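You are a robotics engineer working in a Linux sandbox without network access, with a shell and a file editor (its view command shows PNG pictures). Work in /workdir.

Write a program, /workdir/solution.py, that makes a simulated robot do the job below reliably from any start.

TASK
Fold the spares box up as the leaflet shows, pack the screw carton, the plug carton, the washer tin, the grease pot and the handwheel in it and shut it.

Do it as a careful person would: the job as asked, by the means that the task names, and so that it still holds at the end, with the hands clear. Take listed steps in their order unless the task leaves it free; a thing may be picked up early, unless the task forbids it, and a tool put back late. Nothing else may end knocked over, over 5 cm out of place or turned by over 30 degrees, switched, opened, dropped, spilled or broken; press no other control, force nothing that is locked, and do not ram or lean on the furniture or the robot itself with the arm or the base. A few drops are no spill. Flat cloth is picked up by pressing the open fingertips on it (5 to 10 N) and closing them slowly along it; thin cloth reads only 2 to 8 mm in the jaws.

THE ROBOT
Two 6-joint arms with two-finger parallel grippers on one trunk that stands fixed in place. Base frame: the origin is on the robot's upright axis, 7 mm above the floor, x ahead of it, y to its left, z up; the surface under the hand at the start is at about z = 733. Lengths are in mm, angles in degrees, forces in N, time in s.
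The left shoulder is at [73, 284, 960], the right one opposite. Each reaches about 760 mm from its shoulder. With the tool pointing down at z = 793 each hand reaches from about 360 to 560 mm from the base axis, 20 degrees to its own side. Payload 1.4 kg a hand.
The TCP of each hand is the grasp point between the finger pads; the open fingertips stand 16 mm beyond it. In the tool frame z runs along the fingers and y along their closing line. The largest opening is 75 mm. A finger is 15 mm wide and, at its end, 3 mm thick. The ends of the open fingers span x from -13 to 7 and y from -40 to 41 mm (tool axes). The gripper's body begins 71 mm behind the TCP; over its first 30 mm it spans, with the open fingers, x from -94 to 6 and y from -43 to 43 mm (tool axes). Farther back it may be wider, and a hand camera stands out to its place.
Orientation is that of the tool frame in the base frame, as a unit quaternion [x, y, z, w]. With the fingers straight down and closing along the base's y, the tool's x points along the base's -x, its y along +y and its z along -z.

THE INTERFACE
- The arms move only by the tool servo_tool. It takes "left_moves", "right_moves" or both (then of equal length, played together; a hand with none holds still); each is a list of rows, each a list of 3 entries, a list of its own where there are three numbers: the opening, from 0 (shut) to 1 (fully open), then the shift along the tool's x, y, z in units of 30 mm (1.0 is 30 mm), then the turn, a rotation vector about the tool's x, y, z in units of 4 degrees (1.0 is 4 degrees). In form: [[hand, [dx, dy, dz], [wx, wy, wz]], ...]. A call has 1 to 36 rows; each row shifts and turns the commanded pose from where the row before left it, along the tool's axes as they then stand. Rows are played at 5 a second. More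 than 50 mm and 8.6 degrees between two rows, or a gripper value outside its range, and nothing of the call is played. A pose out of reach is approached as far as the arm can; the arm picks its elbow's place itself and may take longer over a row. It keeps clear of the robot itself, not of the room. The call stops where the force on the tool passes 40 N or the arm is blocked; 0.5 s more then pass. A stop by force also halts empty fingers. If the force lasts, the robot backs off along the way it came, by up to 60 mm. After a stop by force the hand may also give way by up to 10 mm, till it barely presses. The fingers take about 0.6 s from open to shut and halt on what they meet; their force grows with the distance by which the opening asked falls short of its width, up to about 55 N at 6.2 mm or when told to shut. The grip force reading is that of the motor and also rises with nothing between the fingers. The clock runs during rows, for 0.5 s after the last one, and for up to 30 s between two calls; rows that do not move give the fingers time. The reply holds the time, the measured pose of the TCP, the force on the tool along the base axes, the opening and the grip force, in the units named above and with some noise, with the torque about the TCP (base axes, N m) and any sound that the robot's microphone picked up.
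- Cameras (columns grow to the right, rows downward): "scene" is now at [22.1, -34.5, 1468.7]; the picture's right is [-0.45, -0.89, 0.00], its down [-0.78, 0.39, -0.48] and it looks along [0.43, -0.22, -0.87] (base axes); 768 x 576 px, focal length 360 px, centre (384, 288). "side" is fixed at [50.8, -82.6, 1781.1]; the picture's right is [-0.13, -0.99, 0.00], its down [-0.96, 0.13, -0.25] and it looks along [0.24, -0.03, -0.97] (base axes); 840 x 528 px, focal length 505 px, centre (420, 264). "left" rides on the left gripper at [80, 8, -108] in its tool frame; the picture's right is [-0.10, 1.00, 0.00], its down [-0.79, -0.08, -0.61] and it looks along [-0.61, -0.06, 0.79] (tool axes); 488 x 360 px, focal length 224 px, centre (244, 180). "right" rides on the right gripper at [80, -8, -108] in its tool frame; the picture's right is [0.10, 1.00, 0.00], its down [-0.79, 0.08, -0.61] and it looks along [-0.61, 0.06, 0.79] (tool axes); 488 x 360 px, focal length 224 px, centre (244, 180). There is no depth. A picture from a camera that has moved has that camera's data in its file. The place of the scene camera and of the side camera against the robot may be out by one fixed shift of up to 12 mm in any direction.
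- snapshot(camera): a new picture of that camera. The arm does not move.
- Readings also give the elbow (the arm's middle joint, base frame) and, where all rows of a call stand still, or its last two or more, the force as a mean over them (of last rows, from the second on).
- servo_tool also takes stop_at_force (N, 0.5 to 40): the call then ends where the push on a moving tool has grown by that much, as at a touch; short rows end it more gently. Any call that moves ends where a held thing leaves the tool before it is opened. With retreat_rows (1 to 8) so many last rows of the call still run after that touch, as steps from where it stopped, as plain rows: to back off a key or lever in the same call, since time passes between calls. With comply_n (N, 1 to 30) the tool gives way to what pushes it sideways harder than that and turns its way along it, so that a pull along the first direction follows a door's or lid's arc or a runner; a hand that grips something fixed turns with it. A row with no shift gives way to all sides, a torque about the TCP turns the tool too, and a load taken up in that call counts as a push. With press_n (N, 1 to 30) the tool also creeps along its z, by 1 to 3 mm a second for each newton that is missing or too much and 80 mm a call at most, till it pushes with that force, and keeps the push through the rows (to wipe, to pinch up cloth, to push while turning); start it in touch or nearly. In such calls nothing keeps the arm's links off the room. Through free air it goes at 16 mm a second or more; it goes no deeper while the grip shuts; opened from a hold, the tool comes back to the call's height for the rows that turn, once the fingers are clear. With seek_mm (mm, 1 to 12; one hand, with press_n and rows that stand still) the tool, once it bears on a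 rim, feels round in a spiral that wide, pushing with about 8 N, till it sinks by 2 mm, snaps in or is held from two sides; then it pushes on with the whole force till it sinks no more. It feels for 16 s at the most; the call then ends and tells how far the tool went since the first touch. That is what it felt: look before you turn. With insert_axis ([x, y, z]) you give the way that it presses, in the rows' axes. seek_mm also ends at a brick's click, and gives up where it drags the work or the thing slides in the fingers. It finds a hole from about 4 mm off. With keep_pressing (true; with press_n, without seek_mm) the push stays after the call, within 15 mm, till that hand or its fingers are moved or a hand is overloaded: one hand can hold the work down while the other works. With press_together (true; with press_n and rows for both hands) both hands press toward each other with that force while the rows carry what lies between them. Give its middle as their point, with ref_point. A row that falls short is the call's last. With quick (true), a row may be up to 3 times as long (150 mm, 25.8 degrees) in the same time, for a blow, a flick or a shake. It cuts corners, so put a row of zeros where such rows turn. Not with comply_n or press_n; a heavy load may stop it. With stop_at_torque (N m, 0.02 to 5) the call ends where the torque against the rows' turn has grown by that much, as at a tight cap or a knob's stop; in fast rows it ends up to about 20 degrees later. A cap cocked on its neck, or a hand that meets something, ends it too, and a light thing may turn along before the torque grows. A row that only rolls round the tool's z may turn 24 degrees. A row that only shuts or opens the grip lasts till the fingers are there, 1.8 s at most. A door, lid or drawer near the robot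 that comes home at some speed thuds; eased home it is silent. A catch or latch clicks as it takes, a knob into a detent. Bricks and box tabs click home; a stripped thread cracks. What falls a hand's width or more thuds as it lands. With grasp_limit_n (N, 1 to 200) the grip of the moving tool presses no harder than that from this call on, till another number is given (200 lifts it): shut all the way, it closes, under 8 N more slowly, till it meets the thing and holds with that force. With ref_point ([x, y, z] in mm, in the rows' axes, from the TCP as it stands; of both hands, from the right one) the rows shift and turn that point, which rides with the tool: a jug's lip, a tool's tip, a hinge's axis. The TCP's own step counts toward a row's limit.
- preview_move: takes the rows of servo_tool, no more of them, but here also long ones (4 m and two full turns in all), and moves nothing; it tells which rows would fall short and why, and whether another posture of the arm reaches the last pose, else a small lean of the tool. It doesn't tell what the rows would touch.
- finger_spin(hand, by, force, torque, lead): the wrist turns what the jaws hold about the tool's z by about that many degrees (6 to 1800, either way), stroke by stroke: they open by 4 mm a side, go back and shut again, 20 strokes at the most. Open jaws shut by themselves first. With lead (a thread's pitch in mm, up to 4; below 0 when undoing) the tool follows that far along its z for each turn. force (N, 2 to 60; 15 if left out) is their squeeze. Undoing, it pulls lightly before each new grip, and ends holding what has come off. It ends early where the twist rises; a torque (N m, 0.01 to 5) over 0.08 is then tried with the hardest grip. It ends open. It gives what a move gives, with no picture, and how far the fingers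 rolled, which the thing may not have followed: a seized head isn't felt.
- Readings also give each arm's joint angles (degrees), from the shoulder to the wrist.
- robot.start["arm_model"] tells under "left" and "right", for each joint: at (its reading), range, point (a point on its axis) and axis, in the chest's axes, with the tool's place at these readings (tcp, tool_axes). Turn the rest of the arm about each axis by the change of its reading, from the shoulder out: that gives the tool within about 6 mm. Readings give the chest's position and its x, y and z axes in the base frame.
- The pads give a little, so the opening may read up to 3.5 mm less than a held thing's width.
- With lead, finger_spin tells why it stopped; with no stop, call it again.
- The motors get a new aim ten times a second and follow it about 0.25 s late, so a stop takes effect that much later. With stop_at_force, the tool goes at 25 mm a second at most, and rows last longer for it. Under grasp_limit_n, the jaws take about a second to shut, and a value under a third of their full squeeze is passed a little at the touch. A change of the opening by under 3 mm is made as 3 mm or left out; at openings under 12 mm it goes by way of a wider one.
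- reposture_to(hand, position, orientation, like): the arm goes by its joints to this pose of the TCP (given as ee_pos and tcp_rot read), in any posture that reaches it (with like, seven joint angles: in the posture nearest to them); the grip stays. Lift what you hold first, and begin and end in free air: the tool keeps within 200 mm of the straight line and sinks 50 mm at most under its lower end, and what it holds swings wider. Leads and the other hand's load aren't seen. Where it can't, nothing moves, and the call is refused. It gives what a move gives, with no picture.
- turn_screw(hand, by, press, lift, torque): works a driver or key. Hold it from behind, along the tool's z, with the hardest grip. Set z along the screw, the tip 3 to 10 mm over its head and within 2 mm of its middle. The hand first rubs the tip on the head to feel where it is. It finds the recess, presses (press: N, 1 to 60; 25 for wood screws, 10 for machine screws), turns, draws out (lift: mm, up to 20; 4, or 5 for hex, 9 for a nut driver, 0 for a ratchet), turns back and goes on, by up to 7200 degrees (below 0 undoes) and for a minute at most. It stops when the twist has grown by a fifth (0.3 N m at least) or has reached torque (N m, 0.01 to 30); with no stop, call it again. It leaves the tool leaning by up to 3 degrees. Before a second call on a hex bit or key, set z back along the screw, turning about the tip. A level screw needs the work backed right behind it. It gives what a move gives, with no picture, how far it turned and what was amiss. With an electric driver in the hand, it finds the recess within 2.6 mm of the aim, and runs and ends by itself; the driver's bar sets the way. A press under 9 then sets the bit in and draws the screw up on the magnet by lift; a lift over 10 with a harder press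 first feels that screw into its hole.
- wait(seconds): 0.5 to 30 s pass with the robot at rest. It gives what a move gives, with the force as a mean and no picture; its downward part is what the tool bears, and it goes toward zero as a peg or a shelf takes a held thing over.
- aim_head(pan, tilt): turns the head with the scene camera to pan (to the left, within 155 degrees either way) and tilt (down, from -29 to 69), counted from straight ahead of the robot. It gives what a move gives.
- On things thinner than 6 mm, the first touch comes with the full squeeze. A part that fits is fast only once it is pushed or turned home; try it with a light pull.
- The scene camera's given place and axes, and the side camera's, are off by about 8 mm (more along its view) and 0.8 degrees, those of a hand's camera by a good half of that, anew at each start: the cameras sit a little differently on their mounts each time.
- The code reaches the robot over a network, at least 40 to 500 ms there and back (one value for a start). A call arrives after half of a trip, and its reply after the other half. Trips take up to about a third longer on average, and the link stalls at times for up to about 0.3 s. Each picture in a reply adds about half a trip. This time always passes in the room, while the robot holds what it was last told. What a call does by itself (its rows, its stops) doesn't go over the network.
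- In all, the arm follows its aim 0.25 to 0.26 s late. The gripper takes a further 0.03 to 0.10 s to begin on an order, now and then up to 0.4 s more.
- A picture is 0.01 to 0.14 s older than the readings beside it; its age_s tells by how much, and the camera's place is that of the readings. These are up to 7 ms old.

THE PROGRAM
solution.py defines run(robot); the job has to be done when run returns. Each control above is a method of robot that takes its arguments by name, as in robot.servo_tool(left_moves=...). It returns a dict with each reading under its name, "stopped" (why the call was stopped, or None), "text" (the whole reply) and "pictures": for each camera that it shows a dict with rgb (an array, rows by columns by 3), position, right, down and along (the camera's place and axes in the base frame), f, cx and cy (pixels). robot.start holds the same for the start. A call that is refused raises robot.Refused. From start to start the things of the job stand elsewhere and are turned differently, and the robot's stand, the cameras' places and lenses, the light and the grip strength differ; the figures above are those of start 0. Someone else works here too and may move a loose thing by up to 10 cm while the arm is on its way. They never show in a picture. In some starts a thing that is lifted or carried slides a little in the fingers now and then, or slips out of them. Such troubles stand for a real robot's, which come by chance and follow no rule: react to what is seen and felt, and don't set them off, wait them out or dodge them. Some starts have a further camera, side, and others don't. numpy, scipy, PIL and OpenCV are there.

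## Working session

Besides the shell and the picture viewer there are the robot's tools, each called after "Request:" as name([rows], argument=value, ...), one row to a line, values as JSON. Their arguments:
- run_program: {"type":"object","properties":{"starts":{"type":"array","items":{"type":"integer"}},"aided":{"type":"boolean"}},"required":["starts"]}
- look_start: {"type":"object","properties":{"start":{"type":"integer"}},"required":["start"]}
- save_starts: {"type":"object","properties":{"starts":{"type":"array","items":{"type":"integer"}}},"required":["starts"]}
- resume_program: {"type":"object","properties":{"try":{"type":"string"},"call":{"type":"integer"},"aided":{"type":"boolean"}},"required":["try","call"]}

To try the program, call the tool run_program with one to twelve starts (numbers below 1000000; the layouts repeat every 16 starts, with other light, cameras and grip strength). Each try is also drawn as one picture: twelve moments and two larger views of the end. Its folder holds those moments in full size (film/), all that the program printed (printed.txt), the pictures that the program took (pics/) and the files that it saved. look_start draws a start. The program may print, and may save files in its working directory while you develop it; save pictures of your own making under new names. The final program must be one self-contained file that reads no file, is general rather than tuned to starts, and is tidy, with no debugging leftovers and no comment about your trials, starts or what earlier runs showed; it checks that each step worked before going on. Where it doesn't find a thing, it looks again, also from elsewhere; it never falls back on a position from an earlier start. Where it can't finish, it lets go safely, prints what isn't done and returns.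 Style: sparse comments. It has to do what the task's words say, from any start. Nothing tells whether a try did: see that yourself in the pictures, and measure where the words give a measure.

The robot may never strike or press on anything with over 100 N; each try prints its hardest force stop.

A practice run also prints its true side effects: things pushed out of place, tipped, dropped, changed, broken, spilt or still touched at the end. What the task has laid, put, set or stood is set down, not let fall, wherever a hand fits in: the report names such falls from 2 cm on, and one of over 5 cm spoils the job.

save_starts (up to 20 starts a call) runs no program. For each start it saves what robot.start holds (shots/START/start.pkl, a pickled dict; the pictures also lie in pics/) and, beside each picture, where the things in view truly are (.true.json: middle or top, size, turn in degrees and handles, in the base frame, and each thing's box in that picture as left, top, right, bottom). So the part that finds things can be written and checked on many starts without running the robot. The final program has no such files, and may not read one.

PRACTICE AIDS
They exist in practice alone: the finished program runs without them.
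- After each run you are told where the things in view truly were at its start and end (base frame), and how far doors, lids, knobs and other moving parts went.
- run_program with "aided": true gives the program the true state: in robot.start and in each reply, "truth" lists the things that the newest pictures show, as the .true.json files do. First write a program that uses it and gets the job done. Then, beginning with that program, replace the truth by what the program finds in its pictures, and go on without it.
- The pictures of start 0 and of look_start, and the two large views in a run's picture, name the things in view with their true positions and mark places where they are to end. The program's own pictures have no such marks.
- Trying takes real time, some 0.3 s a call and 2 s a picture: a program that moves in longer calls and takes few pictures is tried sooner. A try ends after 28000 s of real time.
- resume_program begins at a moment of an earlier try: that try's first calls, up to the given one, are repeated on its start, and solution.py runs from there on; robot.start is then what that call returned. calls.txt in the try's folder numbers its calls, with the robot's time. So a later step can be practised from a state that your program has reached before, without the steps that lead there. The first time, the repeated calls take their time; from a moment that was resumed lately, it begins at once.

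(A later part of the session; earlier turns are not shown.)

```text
truly, at the start (base frame, mm): spares box middle [331.0, 212.0, 738.0], turned 42.0 degrees; screw carton middle [481.0, -110.0, 748.0], turned 104.0 degrees; spares box inside top [330.0, 214.0, 740.0], turned 42.0 degrees; plug carton middle [554.0, -15.0, 748.0], turned 109.0 degrees; washer tin middle [599.0, 65.0, 747.0], turned 40.0 degrees; grease pot middle [653.0, -22.0, 749.0], turned -37.0 degrees; handwheel middle [611.0, -132.0, 749.0], turned 81.0 degrees; spares box back wall middle [253.0, 298.0, 738.0], turned to -0.0 degrees (shut 90.0, open 0.0); spares box front wall middle [410.0, 126.0, 738.0], turned to -0.0 degrees (shut 90.0, open 0.0); spares box left front ear middle [317.0, 41.0, 738.0], turned to -0.0 degrees (shut 90.0, open 0.0); spares box right side middle [425.0, 297.0, 738.0], turned to 0.0 degrees (shut 90.0, open 0.0); spares box left side middle [238.0, 127.0, 738.0], turned to 0.0 degrees (shut 90.0, open 0.0); leaflet middle [434.0, 435.0, 884.0], turned -44.0 degrees; spares box wall top middle [429.0, 106.0, 738.0], turned to -0.0 degrees (shut 90.0, open 0.0); spares box right back ear middle [346.0, 383.0, 738.0], turned to 0.0 degrees (shut 90.0, open 0.0); spares box right front ear middle [504.0, 210.0, 738.0], turned to -0.0 degrees (shut 90.0, open 0.0)
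truly, at the end (base frame, mm): spares box middle [532.0, -210.0, 738.0], turned 47.0 degrees; screw carton middle [568.0, -203.0, 751.0], turned 16.0 degrees; spares box inside top [531.0, -209.0, 740.0], turned 47.0 degrees; plug carton middle [500.0, -247.0, 751.0], turned 67.0 degrees; washer tin middle [538.0, -137.0, 750.0], turned 88.0 degrees; grease pot middle [448.0, -214.0, 752.0], turned 1.0 degrees; handwheel middle [481.0, -165.0, 752.0], turned 122.0 degrees; spares box left lid wing middle [336.0, -156.0, 832.0], turned to 93.4 degrees (shut 90.0, open 0.0); leaflet middle [434.0, 435.0, 884.0], turned -44.0 degrees; spares box left back ear middle [413.0, -201.0, 763.0], turned to 81.2 degrees (shut 90.0, open 0.0); spares box left side middle [462.0, -284.0, 763.0], turned to 89.0 degrees (shut 90.0, open 0.0); spares box lid flap middle [359.0, -47.0, 905.0], turned to 60.2 degrees (shut 90.0, open 0.0); spares box lid middle [392.0, -78.0, 818.0], turned to 40.0 degrees (shut 90.0, open 0.0); spares box back wall middle [448.0, -130.0, 744.0], turned to 12.4 degrees (shut 90.0, open 0.0); spares box left front ear middle [546.0, -323.0, 764.0], turned to 89.6 degrees (shut 90.0, open 0.0); spares box wall top middle [596.0, -271.0, 788.0], turned to 79.8 degrees (shut 90.0, open 0.0)
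truly, parts that move: spares box back wall turns from 90 (shut) to 0 (open) degrees: -0 at the start, -0.2 to 34 on the way, 12.4 at the end; spares box front wall turns from 90 (shut) to 0 (open) degrees: -0 at the start, -2 to 90.5 on the way, 89.5 at the end; spares box left front ear turns from 90 (shut) to 0 (open) degrees: -0 at the start, -42.5 to 156.1 on the way, 89.6 at the end; spares box right side turns from 90 (shut) to 0 (open) degrees: 0 at the start, 0 to 145.9 on the way, 88.6 at the end; spares box left side turns from 90 (shut) to 0 (open) degrees: 0 at the start, 0 to 151.3 on the way, 89 at the end; spares box wall top turns from 90 (shut) to 0 (open) degrees: -0 at the start, -0.1 to 97.2 on the way, 79.8 at the end; spares box right back ear turns from 90 (shut) to 0 (open) degrees: 0 at the start, -26.1 to 156.2 on the way, 97.1 at the end; spares box right front ear turns from 90 (shut) to 0 (open) degrees: -0 at the start, -26.2 to 151.8 on the way, 89.9 at the end
ERR Failed('the box is not to be seen') ['job:2179', 'fold:1747', 'inspect:1139']

start 8: the program ran to its end; ended at 531 s after 255 calls; force stops 0; side effects: none; picture: runs/133_start8/film.png
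truly, at the start (base frame, mm): spares box middle [303.0, 182.0, 751.0], turned 49.0 degrees; screw carton middle [479.0, -46.0, 761.0], turned 11.0 degrees; spares box inside top [302.0, 183.0, 753.0], turned 49.0 degrees; plug carton middle [620.0, -161.0, 761.0], turned -17.0 degrees; washer tin middle [543.0, 36.0, 760.0], turned -72.0 degrees; grease pot middle [349.0, -31.0, 762.0], turned 43.0 degrees; handwheel middle [610.0, -18.0, 762.0], turned -154.0 degrees; spares box front wall middle [391.0, 106.0, 751.0], turned to -0.0 degrees (shut 90.0, open 0.0); spares box left side middle [220.0, 87.0, 751.0], turned to 0.0 degrees (shut 90.0, open 0.0); spares box wall top middle [412.0, 88.0, 751.0], turned to -0.0 degrees (shut 90.0, open 0.0); spares box left front ear middle [309.0, 10.0, 751.0], turned to -0.0 degrees (shut 90.0, open 0.0); spares box inner wall middle [433.0, 70.0, 751.0], turned to 0.0 degrees (shut 90.0, open 0.0); spares box back wall middle [215.0, 258.0, 751.0], turned to -0.0 degrees (shut 90.0, open 0.0); spares box right side middle [385.0, 278.0, 751.0], turned to 0.0 degrees (shut 90.0, open 0.0); spares box right front ear middle [474.0, 201.0, 751.0], turned to -0.0 degrees (shut 90.0, open 0.0); leaflet middle [402.0, 391.0, 897.0], turned -40.0 degrees
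truly, at the end (base frame, mm): spares box middle [370.0, 32.0, 751.0], turned 44.0 degrees; screw carton middle [506.0, -173.0, 761.0], turned 49.0 degrees; spares box inside top [369.0, 33.0, 753.0], turned 44.0 degrees; plug carton middle [620.0, -161.0, 761.0], turned -17.0 degrees; washer tin middle [564.0, 113.0, 760.0], turned -53.0 degrees; grease pot middle [550.0, -104.0, 762.0], turned 62.0 degrees; handwheel middle [610.0, -18.0, 762.0], turned -154.0 degrees; leaflet middle [402.0, 391.0, 897.0], turned -40.0 degrees; spares box right lid wing middle [295.0, 279.0, 751.0], turned to 0.0 degrees (shut 90.0, open 0.0); spares box lid flap middle [139.0, 273.0, 751.0], turned to 0.0 degrees (shut 90.0, open 0.0); spares box lid middle [213.0, 196.0, 751.0], turned to 0.0 degrees (shut 90.0, open 0.0); spares box right back ear middle [381.0, 202.0, 751.0], turned to 0.0 degrees (shut 90.0, open 0.0); spares box left front ear middle [364.0, -130.0, 776.0], turned to -31.1 degrees (shut 90.0, open 0.0); spares box back wall middle [290.0, 116.0, 751.0], turned to -0.0 degrees (shut 90.0, open 0.0); spares box left lid wing middle [127.0, 118.0, 751.0], turned to 0.0 degrees (shut 90.0, open 0.0); spares box left side middle [297.0, -38.0, 776.0], turned to 91.5 degrees (shut 90.0, open 0.0)
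truly, parts that move: spares box front wall turns from 90 (shut) to 0 (open) degrees: -0 at the start, -0 to -0 on the way, 0 at the end; spares box left side turns from 90 (shut) to 0 (open) degrees: 0 at the start, 0 to 156.9 on the way, 91.5 at the end; spares box wall top turns from 90 (shut) to 0 (open) degrees: -0 at the start, -0 to -0 on the way, -0 at the end; spares box left front ear turns from 90 (shut) to 0 (open) degrees: -0 at the start, -62.2 to -0 on the way, -31.1 at the end; spares box inner wall turns from 90 (shut) to 0 (open) degrees: 0 at the start, 0 to 0 on the way, -0 at the end; spares box back wall turns from 90 (shut) to 0 (open) degrees: -0 at the start, -0 to -0 on the way, -0 at the end; spares box right side turns from 90 (shut) to 0 (open) degrees: 0 at the start, 0 to 0 on the way, 0 at the end; spares box right front ear turns from 90 (shut) to 0 (open) degrees: -0 at the start, -0 to -0 on the way, 0 at the end
ERR Failed('the box is not to be seen') ['job:2179', 'fold_sides:1758', 'fold:1747', 'inspect:1139']

start 10: the program ran to its end; ended at 3029 s after 1337 calls; force stops 0; side effects: none; picture: runs/133_start10/film.png
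truly, at the start (base frame, mm): spares box middle [298.0, 169.0, 737.0], turned 45.0 degrees; screw carton middle [661.0, -117.0, 746.0], turned 13.0 degrees; spares box inside top [297.0, 170.0, 738.0], turned 45.0 degrees; plug carton middle [618.0, 126.0, 746.0], turned -63.0 degrees; washer tin middle [535.0, -16.0, 745.0], turned 118.0 degrees; grease pot middle [585.0, -165.0, 747.0], turned -120.0 degrees; handwheel middle [470.0, -129.0, 747.0], turned 168.0 degrees; spares box front wall middle [381.0, 87.0, 737.0], turned to -0.0 degrees (shut 90.0, open 0.0); spares box wall top middle [400.0, 67.0, 737.0], turned to -0.0 degrees (shut 90.0, open 0.0); spares box left side middle [209.0, 79.0, 737.0], turned to 0.0 degrees (shut 90.0, open 0.0); spares box left front ear middle [293.0, -4.0, 737.0], turned to -0.0 degrees (shut 90.0, open 0.0); spares box inner wall middle [420.0, 48.0, 737.0], turned to 0.0 degrees (shut 90.0, open 0.0); spares box right side middle [386.0, 258.0, 737.0], turned to 0.0 degrees (shut 90.0, open 0.0); spares box right front ear middle [470.0, 176.0, 737.0], turned to -0.0 degrees (shut 90.0, open 0.0); spares box back wall middle [215.0, 250.0, 737.0], turned to -0.0 degrees (shut 90.0, open 0.0); leaflet middle [403.0, 371.0, 883.0], turned -44.0 degrees
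truly, at the end (base frame, mm): spares box middle [553.0, -186.0, 737.0], turned 58.0 degrees; screw carton middle [555.0, -243.0, 749.0], turned 58.0 degrees; spares box inside top [551.0, -185.0, 738.0], turned 58.0 degrees; plug carton middle [599.0, -170.0, 749.0], turned -94.0 degrees; washer tin middle [560.0, -132.0, 748.0], turned -100.0 degrees; grease pot middle [507.0, -241.0, 750.0], turned 8.0 degrees; handwheel middle [549.0, -179.0, 750.0], turned 146.0 degrees; leaflet middle [404.0, 372.0, 883.0], turned -44.0 degrees; spares box left lid wing middle [380.0, -190.0, 836.0], turned to 96.4 degrees (shut 90.0, open 0.0); spares box lid flap middle [411.0, -97.0, 924.0], turned to 67.7 degrees (shut 90.0, open 0.0); spares box left back ear middle [435.0, -201.0, 762.0], turned to 82.7 degrees (shut 90.0, open 0.0); spares box lid middle [416.0, -100.0, 828.0], turned to 67.1 degrees (shut 90.0, open 0.0); spares box left side middle [499.0, -273.0, 762.0], turned to 88.7 degrees (shut 90.0, open 0.0); spares box back wall middle [454.0, -125.0, 741.0], turned to 8.4 degrees (shut 90.0, open 0.0); spares box left front ear middle [589.0, -295.0, 762.0], turned to 89.9 degrees (shut 90.0, open 0.0); spares box right back ear middle [514.0, -74.0, 762.0], turned to 82.0 degrees (shut 90.0, open 0.0)
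truly, parts that move: spares box front wall turns from 90 (shut) to 0 (open) degrees: -0 at the start, -1.6 to 90.6 on the way, 89.5 at the end; spares box wall top turns from 90 (shut) to 0 (open) degrees: -0 at the start, -0.2 to 98.3 on the way, 80.8 at the end; spares box left side turns from 90 (shut) to 0 (open) degrees: 0 at the start, 0 to 156 on the way, 88.7 at the end; spares box left front ear turns from 90 (shut) to 0 (open) degrees: -0 at the start, -59.5 to 157.1 on the way, 89.9 at the end; spares box inner wall turns from 90 (shut) to 0 (open) degrees: 0 at the start, 0 to 110.3 on the way, 98.2 at the end; spares box right side turns from 90 (shut) to 0 (open) degrees: 0 at the start, 0 to 150.9 on the way, 88.7 at the end; spares box right front ear turns from 90 (shut) to 0 (open) degrees: -0 at the start, -42.6 to 154.8 on the way, 89.6 at the end; spares box back wall turns from 90 (shut) to 0 (open) degrees: -0 at the start, -0.2 to 32.1 on the way, 8.4 at the end
ERR Failed('the lid could not be folded: the hands cannot get at the box') ['job:2179', 'fold:1753']

start 11: the program ran to its end; ended at 2626 s after 1242 calls; force stops 0; side effects: none; picture: runs/133_start11/film.png
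truly, at the start (base frame, mm): spares box middle [342.0, 38.0, 747.0], turned 48.0 degrees; screw carton middle [701.0, -262.0, 756.0], turned 152.0 degrees; spares box inside top [341.0, 39.0, 748.0], turned 48.0 degrees; plug carton middle [606.0, -92.0, 756.0], turned 147.0 degrees; washer tin middle [629.0, -209.0, 755.0], turned 35.0 degrees; grease pot middle [529.0, -179.0, 757.0], turned -19.0 degrees; handwheel middle [480.0, -241.0, 757.0], turned 17.0 degrees; spares box back wall middle [256.0, 116.0, 747.0], turned to -0.0 degrees (shut 90.0, open 0.0); spares box left front ear middle [345.0, -135.0, 747.0], turned to -0.0 degrees (shut 90.0, open 0.0); spares box left back ear middle [172.0, 22.0, 747.0], turned to 0.0 degrees (shut 90.0, open 0.0); spares box left side middle [258.0, -56.0, 747.0], turned to 0.0 degrees (shut 90.0, open 0.0); spares box lid middle [173.0, 190.0, 747.0], turned to 0.0 degrees (shut 90.0, open 0.0); spares box right back ear middle [341.0, 209.0, 747.0], turned to 0.0 degrees (shut 90.0, open 0.0); spares box right side middle [427.0, 131.0, 747.0], turned to 0.0 degrees (shut 90.0, open 0.0); spares box front wall middle [428.0, -40.0, 747.0], turned to -0.0 degrees (shut 90.0, open 0.0); leaflet middle [485.0, 258.0, 892.0], turned -45.0 degrees
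truly, at the end (base frame, mm): spares box middle [601.0, -294.0, 747.0], turned 52.0 degrees; screw carton middle [603.0, -348.0, 759.0], turned -34.0 degrees; spares box inside top [600.0, -293.0, 748.0], turned 52.0 degrees; plug carton middle [648.0, -274.0, 759.0], turned 27.0 degrees; washer tin middle [541.0, -313.0, 758.0], turned 117.0 degrees; grease pot middle [607.0, -219.0, 760.0], turned -44.0 degrees; handwheel middle [556.0, -255.0, 760.0], turned 41.0 degrees; spares box left lid wing middle [417.0, -272.0, 850.0], turned to 92.6 degrees (shut 90.0, open 0.0); spares box lid flap middle [446.0, -173.0, 933.0], turned to 66.1 degrees (shut 90.0, open 0.0); leaflet middle [487.0, 260.0, 892.0], turned -44.0 degrees; spares box lid middle [464.0, -187.0, 839.0], turned to 48.6 degrees (shut 90.0, open 0.0); spares box left back ear middle [481.0, -296.0, 772.0], turned to 79.6 degrees (shut 90.0, open 0.0); spares box back wall middle [510.0, -223.0, 754.0], turned to 16.7 degrees (shut 90.0, open 0.0); spares box left side middle [538.0, -375.0, 771.0], turned to 88.8 degrees (shut 90.0, open 0.0); spares box right lid wing middle [535.0, -121.0, 850.0], turned to 94.3 degrees (shut 90.0, open 0.0); spares box right back ear middle [574.0, -178.0, 772.0], turned to 80.2 degrees (shut 90.0, open 0.0)
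truly, parts that move: spares box back wall turns from 90 (shut) to 0 (open) degrees: -0 at the start, -0.1 to 30.8 on the way, 16.7 at the end; spares box left front ear turns from 90 (shut) to 0 (open) degrees: -0 at the start, -70.2 to 157.8 on the way, 89.9 at the end; spares box left back ear turns from 90 (shut) to 0 (open) degrees: 0 at the start, -70.1 to 157.9 on the way, 79.6 at the end; spares box left side turns from 90 (shut) to 0 (open) degrees: 0 at the start, 0 to 159 on the way, 88.8 at the end; spares box lid turns from 90 (shut) to 0 (open) degrees: 0 at the start, 0 to 91.7 on the way, 48.6 at the end; spares box right back ear turns from 90 (shut) to 0 (open) degrees: 0 at the start, -74.2 to 159.7 on the way, 80.2 at the end; spares box right side turns from 90 (shut) to 0 (open) degrees: 0 at the start, 0 to 160 on the way, 88.7 at the end; spares box front wall turns from 90 (shut) to 0 (open) degrees: -0 at the start, -1.7 to 90.7 on the way, 89.5 at the end
ERR Failed('the box is not to be seen') ['job:2179', 'fold:1747', 'inspect:1139']

start 14: the program ran to its end; ended at 1736 s after 834 calls; force stops 1, the hardest at 40 N; side effects: none; picture: runs/133_start14/film.png
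truly, at the start (base frame, mm): spares box middle [344.0, 95.0, 737.0], turned 30.0 degrees; screw carton middle [582.0, -260.0, 747.0], turned -131.0 degrees; spares box inside top [344.0, 96.0, 739.0], turned 30.0 degrees; plug carton middle [658.0, 85.0, 747.0], turned 91.0 degrees; washer tin middle [559.0, -90.0, 746.0], turned 14.0 degrees; grease pot middle [501.0, -149.0, 748.0], turned -111.0 degrees; handwheel middle [724.0, -137.0, 748.0], turned 79.0 degrees; spares box back wall middle [287.0, 196.0, 737.0], turned to -0.0 degrees (shut 90.0, open 0.0); spares box left side middle [235.0, 32.0, 737.0], turned to 0.0 degrees (shut 90.0, open 0.0); spares box front wall middle [402.0, -6.0, 737.0], turned to -0.0 degrees (shut 90.0, open 0.0); spares box left back ear middle [178.0, 133.0, 737.0], turned to 0.0 degrees (shut 90.0, open 0.0); spares box right side middle [454.0, 157.0, 737.0], turned to 0.0 degrees (shut 90.0, open 0.0); spares box wall top middle [416.0, -31.0, 737.0], turned to -0.0 degrees (shut 90.0, open 0.0); spares box left front ear middle [293.0, -70.0, 737.0], turned to -0.0 degrees (shut 90.0, open 0.0); spares box right back ear middle [397.0, 257.0, 737.0], turned to 0.0 degrees (shut 90.0, open 0.0); spares box inner wall middle [429.0, -55.0, 737.0], turned to 0.0 degrees (shut 90.0, open 0.0)
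truly, at the end (base frame, mm): spares box middle [295.0, -207.0, 88.0], turned -68.0 degrees; screw carton middle [582.0, -260.0, 747.0], turned -131.0 degrees; spares box inside top [293.0, -207.0, 86.0], turned -68.0 degrees; plug carton middle [658.0, 85.0, 747.0], turned 91.0 degrees; washer tin middle [471.0, -233.0, 746.0], turned 65.0 degrees; grease pot middle [509.0, 84.0, 748.0], turned -89.0 degrees; handwheel middle [724.0, -137.0, 748.0], turned 79.0 degrees; leaflet middle [493.0, 331.0, 883.0], turned -51.0 degrees
truly, parts that move: spares box back wall turns from 90 (shut) to 0 (open) degrees: -0 at the start, -0 to 7 on the way, 0 at the end; spares box left side turns from 90 (shut) to 0 (open) degrees: 0 at the start, 0 to 160.5 on the way, 87.1 at the end; spares box front wall turns from 90 (shut) to 0 (open) degrees: -0 at the start, -2.9 to 91.2 on the way, 63.3 at the end; spares box left back ear turns from 90 (shut) to 0 (open) degrees: 0 at the start, -76.4 to 160 on the way, 79.4 at the end; spares box right side turns from 90 (shut) to 0 (open) degrees: 0 at the start, 0 to 147.3 on the way, 84.8 at the end; spares box wall top turns from 90 (shut) to 0 (open) degrees: -0 at the start, -0.2 to 153.6 on the way, 3.8 at the end; spares box left front ear turns from 90 (shut) to 0 (open) degrees: -0 at the start, -76.5 to 156.3 on the way, 86.6 at the end; spares box right back ear turns from 90 (shut) to 0 (open) degrees: 0 at the start, -29.8 to 157.5 on the way, 80.9 at the end
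ERR Failed('the box is not to be seen') ['job:2179', 'fold:1747', 'inspect:1139']

start 15: the program ran to its end; ended at 3610 s after 1740 calls; force stops 0; side effects: none; picture: runs/133_start15/film.png
truly, at the start (base frame, mm): spares box middle [304.0, 93.0, 737.0], turned 39.0 degrees; screw carton middle [739.0, -176.0, 746.0], turned -156.0 degrees; spares box inside top [303.0, 94.0, 738.0], turned 39.0 degrees; plug carton middle [561.0, 37.0, 746.0], turned -11.0 degrees; washer tin middle [501.0, -118.0, 745.0], turned 3.0 degrees; grease pot middle [644.0, -110.0, 747.0], turned 25.0 degrees; handwheel middle [655.0, 70.0, 747.0], turned 119.0 degrees; spares box back wall middle [230.0, 183.0, 737.0], turned to -0.0 degrees (shut 90.0, open 0.0); spares box left side middle [206.0, 13.0, 737.0], turned to 0.0 degrees (shut 90.0, open 0.0); spares box front wall middle [377.0, 3.0, 737.0], turned to -0.0 degrees (shut 90.0, open 0.0); spares box right side middle [401.0, 173.0, 737.0], turned to 0.0 degrees (shut 90.0, open 0.0); spares box left front ear middle [281.0, -78.0, 737.0], turned to -0.0 degrees (shut 90.0, open 0.0); spares box wall top middle [395.0, -19.0, 737.0], turned to -0.0 degrees (shut 90.0, open 0.0); spares box right back ear middle [328.0, 262.0, 737.0], turned to 0.0 degrees (shut 90.0, open 0.0); spares box inner wall middle [412.0, -40.0, 737.0], turned to 0.0 degrees (shut 90.0, open 0.0); spares box lid middle [160.0, 269.0, 737.0], turned to 0.0 degrees (shut 90.0, open 0.0)
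truly, at the end (base frame, mm): leaflet middle [479.0, 305.0, 882.0], turned -45.0 degrees; spares box left side middle [427.0, -161.0, 761.0], turned to 89.6 degrees (shut 90.0, open 0.0); spares box left lid wing middle [427.0, -154.0, 763.0], turned to 92.1 degrees (shut 90.0, open 0.0); spares box lid middle [485.0, -77.0, 782.0], turned to 94.6 degrees (shut 90.0, open 0.0); spares box back wall middle [418.0, -24.0, 761.0], turned to 87.6 degrees (shut 90.0, open 0.0); spares box wall top middle [560.0, -137.0, 786.0], turned to 80.1 degrees (shut 90.0, open 0.0); spares box inner wall middle [557.0, -134.0, 763.0], turned to 99.0 degrees (shut 90.0, open 0.0); spares box right back ear middle [468.0, 31.0, 761.0], turned to 89.7 degrees (shut 90.0, open 0.0); spares box front wall middle [562.0, -139.0, 761.0], turned to 89.5 degrees (shut 90.0, open 0.0)
truly, parts that move: spares box back wall turns from 90 (shut) to 0 (open) degrees: -0 at the start, -0.2 to 90.5 on the way, 87.6 at the end; spares box left side turns from 90 (shut) to 0 (open) degrees: 0 at the start, 0 to 160.2 on the way, 89.6 at the end; spares box front wall turns from 90 (shut) to 0 (open) degrees: -0 at the start, -5.4 to 90.6 on the way, 89.5 at the end; spares box right side turns from 90 (shut) to 0 (open) degrees: 0 at the start, 0 to 148.1 on the way, 89.6 at the end; spares box left front ear turns from 90 (shut) to 0 (open) degrees: -0 at the start, -75.6 to 156.7 on the way, 89.6 at the end; spares box wall top turns from 90 (shut) to 0 (open) degrees: -0 at the start, -0.2 to 98.4 on the way, 80.1 at the end; spares box right back ear turns from 90 (shut) to 0 (open) degrees: 0 at the start, -32.5 to 155.9 on the way, 89.7 at the end; spares box inner wall turns from 90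 (shut) to 0 (open) degrees: 0 at the start, 0 to 109.8 on the way, 99 at the end
```

```bash
cd /workdir; cat dev/lq.sh; cat dev/lw.sh; ls runs | tail -20; wc -l src/*.py
```

```text
# usage: lq.sh RUN START FROMSTEP [width]
sed -n "/#$3 *\$/,\$p" /workdir/runs/$1_start$2/log.txt | tail -n +2 | sed -E 's/the finger slipped off the card//g; s/the arms were stopped: //g; s/the force on the tool passed its limit//g; s/  +/ /g; s/\(the readings are[^=]*one//; s/DRIFT (.)[a-z]* \[[^]]*\]/D\1/g; s/^[0-9]+s //; s/\. / /g; s/\.\]/]/g; s/row [0-9]+ \(row [0-9]+: the arm//; s/ mm and [0-9.]+ degrees\)//' | cut -c1-${4:-400}; echo
# usage: lw.sh RUN  (compact watch log)
sed -E 's/ \[[0-9.]+, [-0-9.]+\]//; s/\.[0-9]([],])/\1/g; s/\.([] ])/\1/g; s/  +/ /g; s/\[ /[/g; s/-0([] ,])/0\1/g; s/, /,/g; s/ off / /; s/ P / /' /workdir/runs/$1*/log.txt | cut -c1-${2:-260} | tr '\n' ';' | sed 's/ ; /;/g'; echo
125_start4
126_start4
127_start4
128_start4
129_start3
130_start3
131_start3
132_start3
133_start0
133_start1
133_start10
133_start11
133_start14
133_start15
133_start3
133_start4
133_start5
133_start6
133_start7
133_start8
   163 src/a_kin.py
   102 src/b_box.py
   386 src/c_rig.py
   583 src/d_see.py
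   230 src/e_plan.py
   294 src/f_fold.py
   156 src/g_pack.py
   114 src/h_lid.py
    29 src/i_run.py
   136 src/x_practice.py
  2193 total
```

```bash
cd /workdir/src; cat h_lid.py i_run.py
```

```text
# ---------------------------------------------------------------- the lid

# For the lid's two creases: the angle to bend each to, the angles to leave them at, and where to hold the box down.
HOISTS = {
    "lid": (42, {"lid": 12}, [(x, 118) for x in (-60, -25, 0, 25, 60)]),
    "back wall": (58, {"back wall": 22, "lid": 20}, [(0, -10), (0, 10), (-60, 10), (60, 10), (-25, 74), (33, 74)]),
}


def swung(box, angle):
    """The box with its lid so far from flat."""
    wall = min(box.angles["back wall"] + 0.58 * (angle - swing(box)), 88)
    return box.folded({"back wall": wall, "lid": angle - wall})


def swing(box):
    return box.angles["back wall"] + box.angles["lid"]


def hoist(rig, name):
    """Pulls the lid up by its flap till a crease has given, and lowers it to where it rests."""
    peak, rest, spots = HOISTS[name]
    start = {"back wall": 0, name: rig.box.angles[name]}
    sweeps = [{**start, name: angle} for angle in np.linspace(start[name], peak, 7)]

    def held(way, angles, flap=32):
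        box = rig.box.folded(angles)
        pull = np.interp(box.angles["back wall"], (25, 55), (0, 5)) * box.pose("lid")[1][:, 1]
        return pinch(box, "lid flap", way, max(84 - swing(box), flap)).but(push=pull, speed=50)

    def steps(way, stride=1):
        first, *up = (held(way, angles) for angles in sweeps[::stride])
        last = held(way, rest, 68)
        a, b = pinch(rig.box.folded(start), "lid flap", way).but(R=first.R, width=44), last.but(width=40, hold=3)
        return [a.shifted(55 * Z), a, first.but(hold=6), *up, up[-1].but(hold=3), last, b, b.shifted(-55 * b.R[:, 2], hold=0)]

    def ways(box):
        return [each_way(partial(steps, stride=3), (-40, 0, 40))], (*presses(box.folded(start), spots, 19), sweeps[-1])

    with working(rig, ways, sweeps) as (hand, way):
        rig.move(hand, steps(way), 25)
        rig.box = rig.box.folded({**start, **rest, "lid flap": 65})


def on_lid(box, way, angle, radius, roll, **more):
    """The rear fingertip on the lid, while the front one hangs before the flap."""
    lid = swung(box, angle)
    return Hinge(box, "back wall", way).step(Hinge(lid, "lid", way).point(lid.angles["lid"], radius), roll, OPEN, **more)


def raising_steps(box, way, count):
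    angles = np.linspace(min(swing(box), 140), np.clip(swing(box), 108, 140), count)
    steps = [on_lid(box, way, angle, np.interp(angle, (60, 100), (173, 151)), 0).shifted(-Z * np.interp(angle, (20, 60, 100), (38, 30, 0)))
             for angle in angles]
    behind = steps[0].shifted(20 * box.axes[:, 1])
    slanted = on_lid(box, (*way[:2], way[2] * np.interp(swing(box), (60, 90), (1, 1.8))), 90, 149, 0)
    return [behind.shifted(90 * Z, R=slanted.R), behind, *steps]


def lowering_steps(box, way):
    upright = box.folded({"back wall": 82, "lid": 42})
    return [on_lid(upright, way, angle, 149, roll, speed=30) for angle, roll in ((124, -3), (136, -5), (148, -8), (160, -10))]


def tucking_steps(box, way):
    """The front finger takes the flap past the inner wall and rolls up out of the way; the rear one presses the lid home."""
    shut = box.folded({"back wall": 88, "lid": 67})
    return [on_lid(shut, way, angle, radius, roll, push=box.axes @ (0, back, -down), speed=20) for angle, radius, roll, back, down in (
        (156, 122, -9, 0, 1), (155, 108, -8, 4, 1), (155, 96, -7, 7, 3), (163, 96, 1, 7, 2), (170, 96, 8, 6, 2),
        (170, 114, 8, -1, 1), (173, 118, 0, -1, 2), (181, 122, -10, 0, 5))]


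def backings(box):
    """The ways for shut fingers to push the back wall upright, so that the wings clear the ears, and to keep the box from sliding."""
    options, back = [], box.axes[:, 1]
    for x, yaw, pitch, roll in product((-50, 0, 50), range(0, 360, 30), (0, -17, -34), (-25, 0, 25)):
        R = rot(X, pitch) @ rot(Y, roll) @ leaning(yaw)
        overhang = (np.vstack([FINGER_TAPER, FINGER_TAPER * (1, -1, 1)]) @ -R[1]).max()
        touch = Step(box.at(x, 101 + 20 * max(overhang, 0), 32), box.axes @ R, 0, speed=25)
        beside = touch.shifted(38 * back, speed=45)
        steps = [beside.shifted(70 * Z), beside, touch.but(push=-back), touch.but(push=-4 * back), touch.but(push=-back)]
        options += [Option(hand, steps, abs(x) / 20 + abs(roll) / 10 + 8 * max(overhang, 0)) for hand in HANDS]
    return options, ("back wall", "lid"), {"back wall": 88, "lid": 20}


def shut_lid(rig, name):
    def ways(box):
        def key_steps(way):
            return raising_steps(box, way, 3) + lowering_steps(box, way)[1::2] + tucking_steps(box, way)[1::2]

        return (each_way(key_steps, (-30, 0, 30), alone=4, inland=85), ALL_CARD, {"back wall": 0, "lid": 0}), backings(box)

    work, hold = arrange(rig, ways, [swung(rig.box, angle).angles for angle in np.arange(swing(rig.box), 90, 10)])
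    hand, arm = work.hand, rig.arms[work.hand]
    approach(rig, hand, work.steps)
    rig.move(hand, raising_steps(rig.box, work.way, 7))
    rig.box = swung(rig.box, max(swing(rig.box), 108))
    rig.travel(hold.hand, hold.steps[0])
    rig.move(hold.hand, hold.steps[1:2])
    for step in lowering_steps(rig.box, work.way):
        rig.play({hand: arm.rows([step]), hold.hand: rig.arms[hold.hand].rows(hold.steps[2:3])})
        log('lag', (arm.reached(step) - step.p).round())
        log_step(rig, hand, step, hold.steps[2].p - rig.arms[hold.hand].reached(hold.steps[2]))
        if arm.reached(step)[2] > step.p[2] + 14:
            raise Failed("the lid does not come down")
    rig.move(hold.hand, hold.steps[3:])
    rig.hold, steps = hold, tucking_steps(rig.box, work.way)
    rig.guide(hand, steps, 3, (3, 0, 7))
    rig.hold = None
    rig.move(hold.hand, hold.steps[1::-1])
    rig.move(hand, [steps[-1].but(push=-14 * Z, hold=3), steps[-1].but(push=0 * Z), steps[-1].shifted(140 * Z, push=0 * Z, speed=60)])
    rig.box = rig.box.folded({"back wall": 88, "lid": 94, "lid flap": 85})


# ---------------------------------------------------------------- the job

JOB = [
    ("find the things", lambda rig: rig.eyes.survey()),
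    ("fold the sides up", fold_sides),
    *((f"turn the {ear} in", fold, turn_in, 72, ear) for ear in EARS),
    ("raise the front wall", fold, raise_front, 40, "wall top", "inner wall"),
    ("lock the front wall", fold, lock_front, 165, "wall top", "inner wall"),
    ("pack the spares", pack_all),
    ("fold the lid flap", fold, turn_up, 58, "lid flap"),
    *((f"fold the {wing}", fold, turn_up, 85, wing) for wing in WINGS),
    ("crease the lid", fold, hoist, 5, "lid"),
    ("raise the back wall", fold, hoist, 24, "back wall", "lid"),
    ("shut the lid", fold, shut_lid, 177, "back wall", "lid"),
]


def run(robot):
    rig = Rig(robot)
    for done, (_, step, *details) in enumerate(JOB):
        try:
            step(rig, *details)
        except (Failed, robot.Refused) as failure:
            rig.let_go()
            print(f"Stopped, as {failure}. Still to do:", "; ".join(what for what, *_ in JOB[done:]))
            return
    print("The box is folded, packed and shut.")
```

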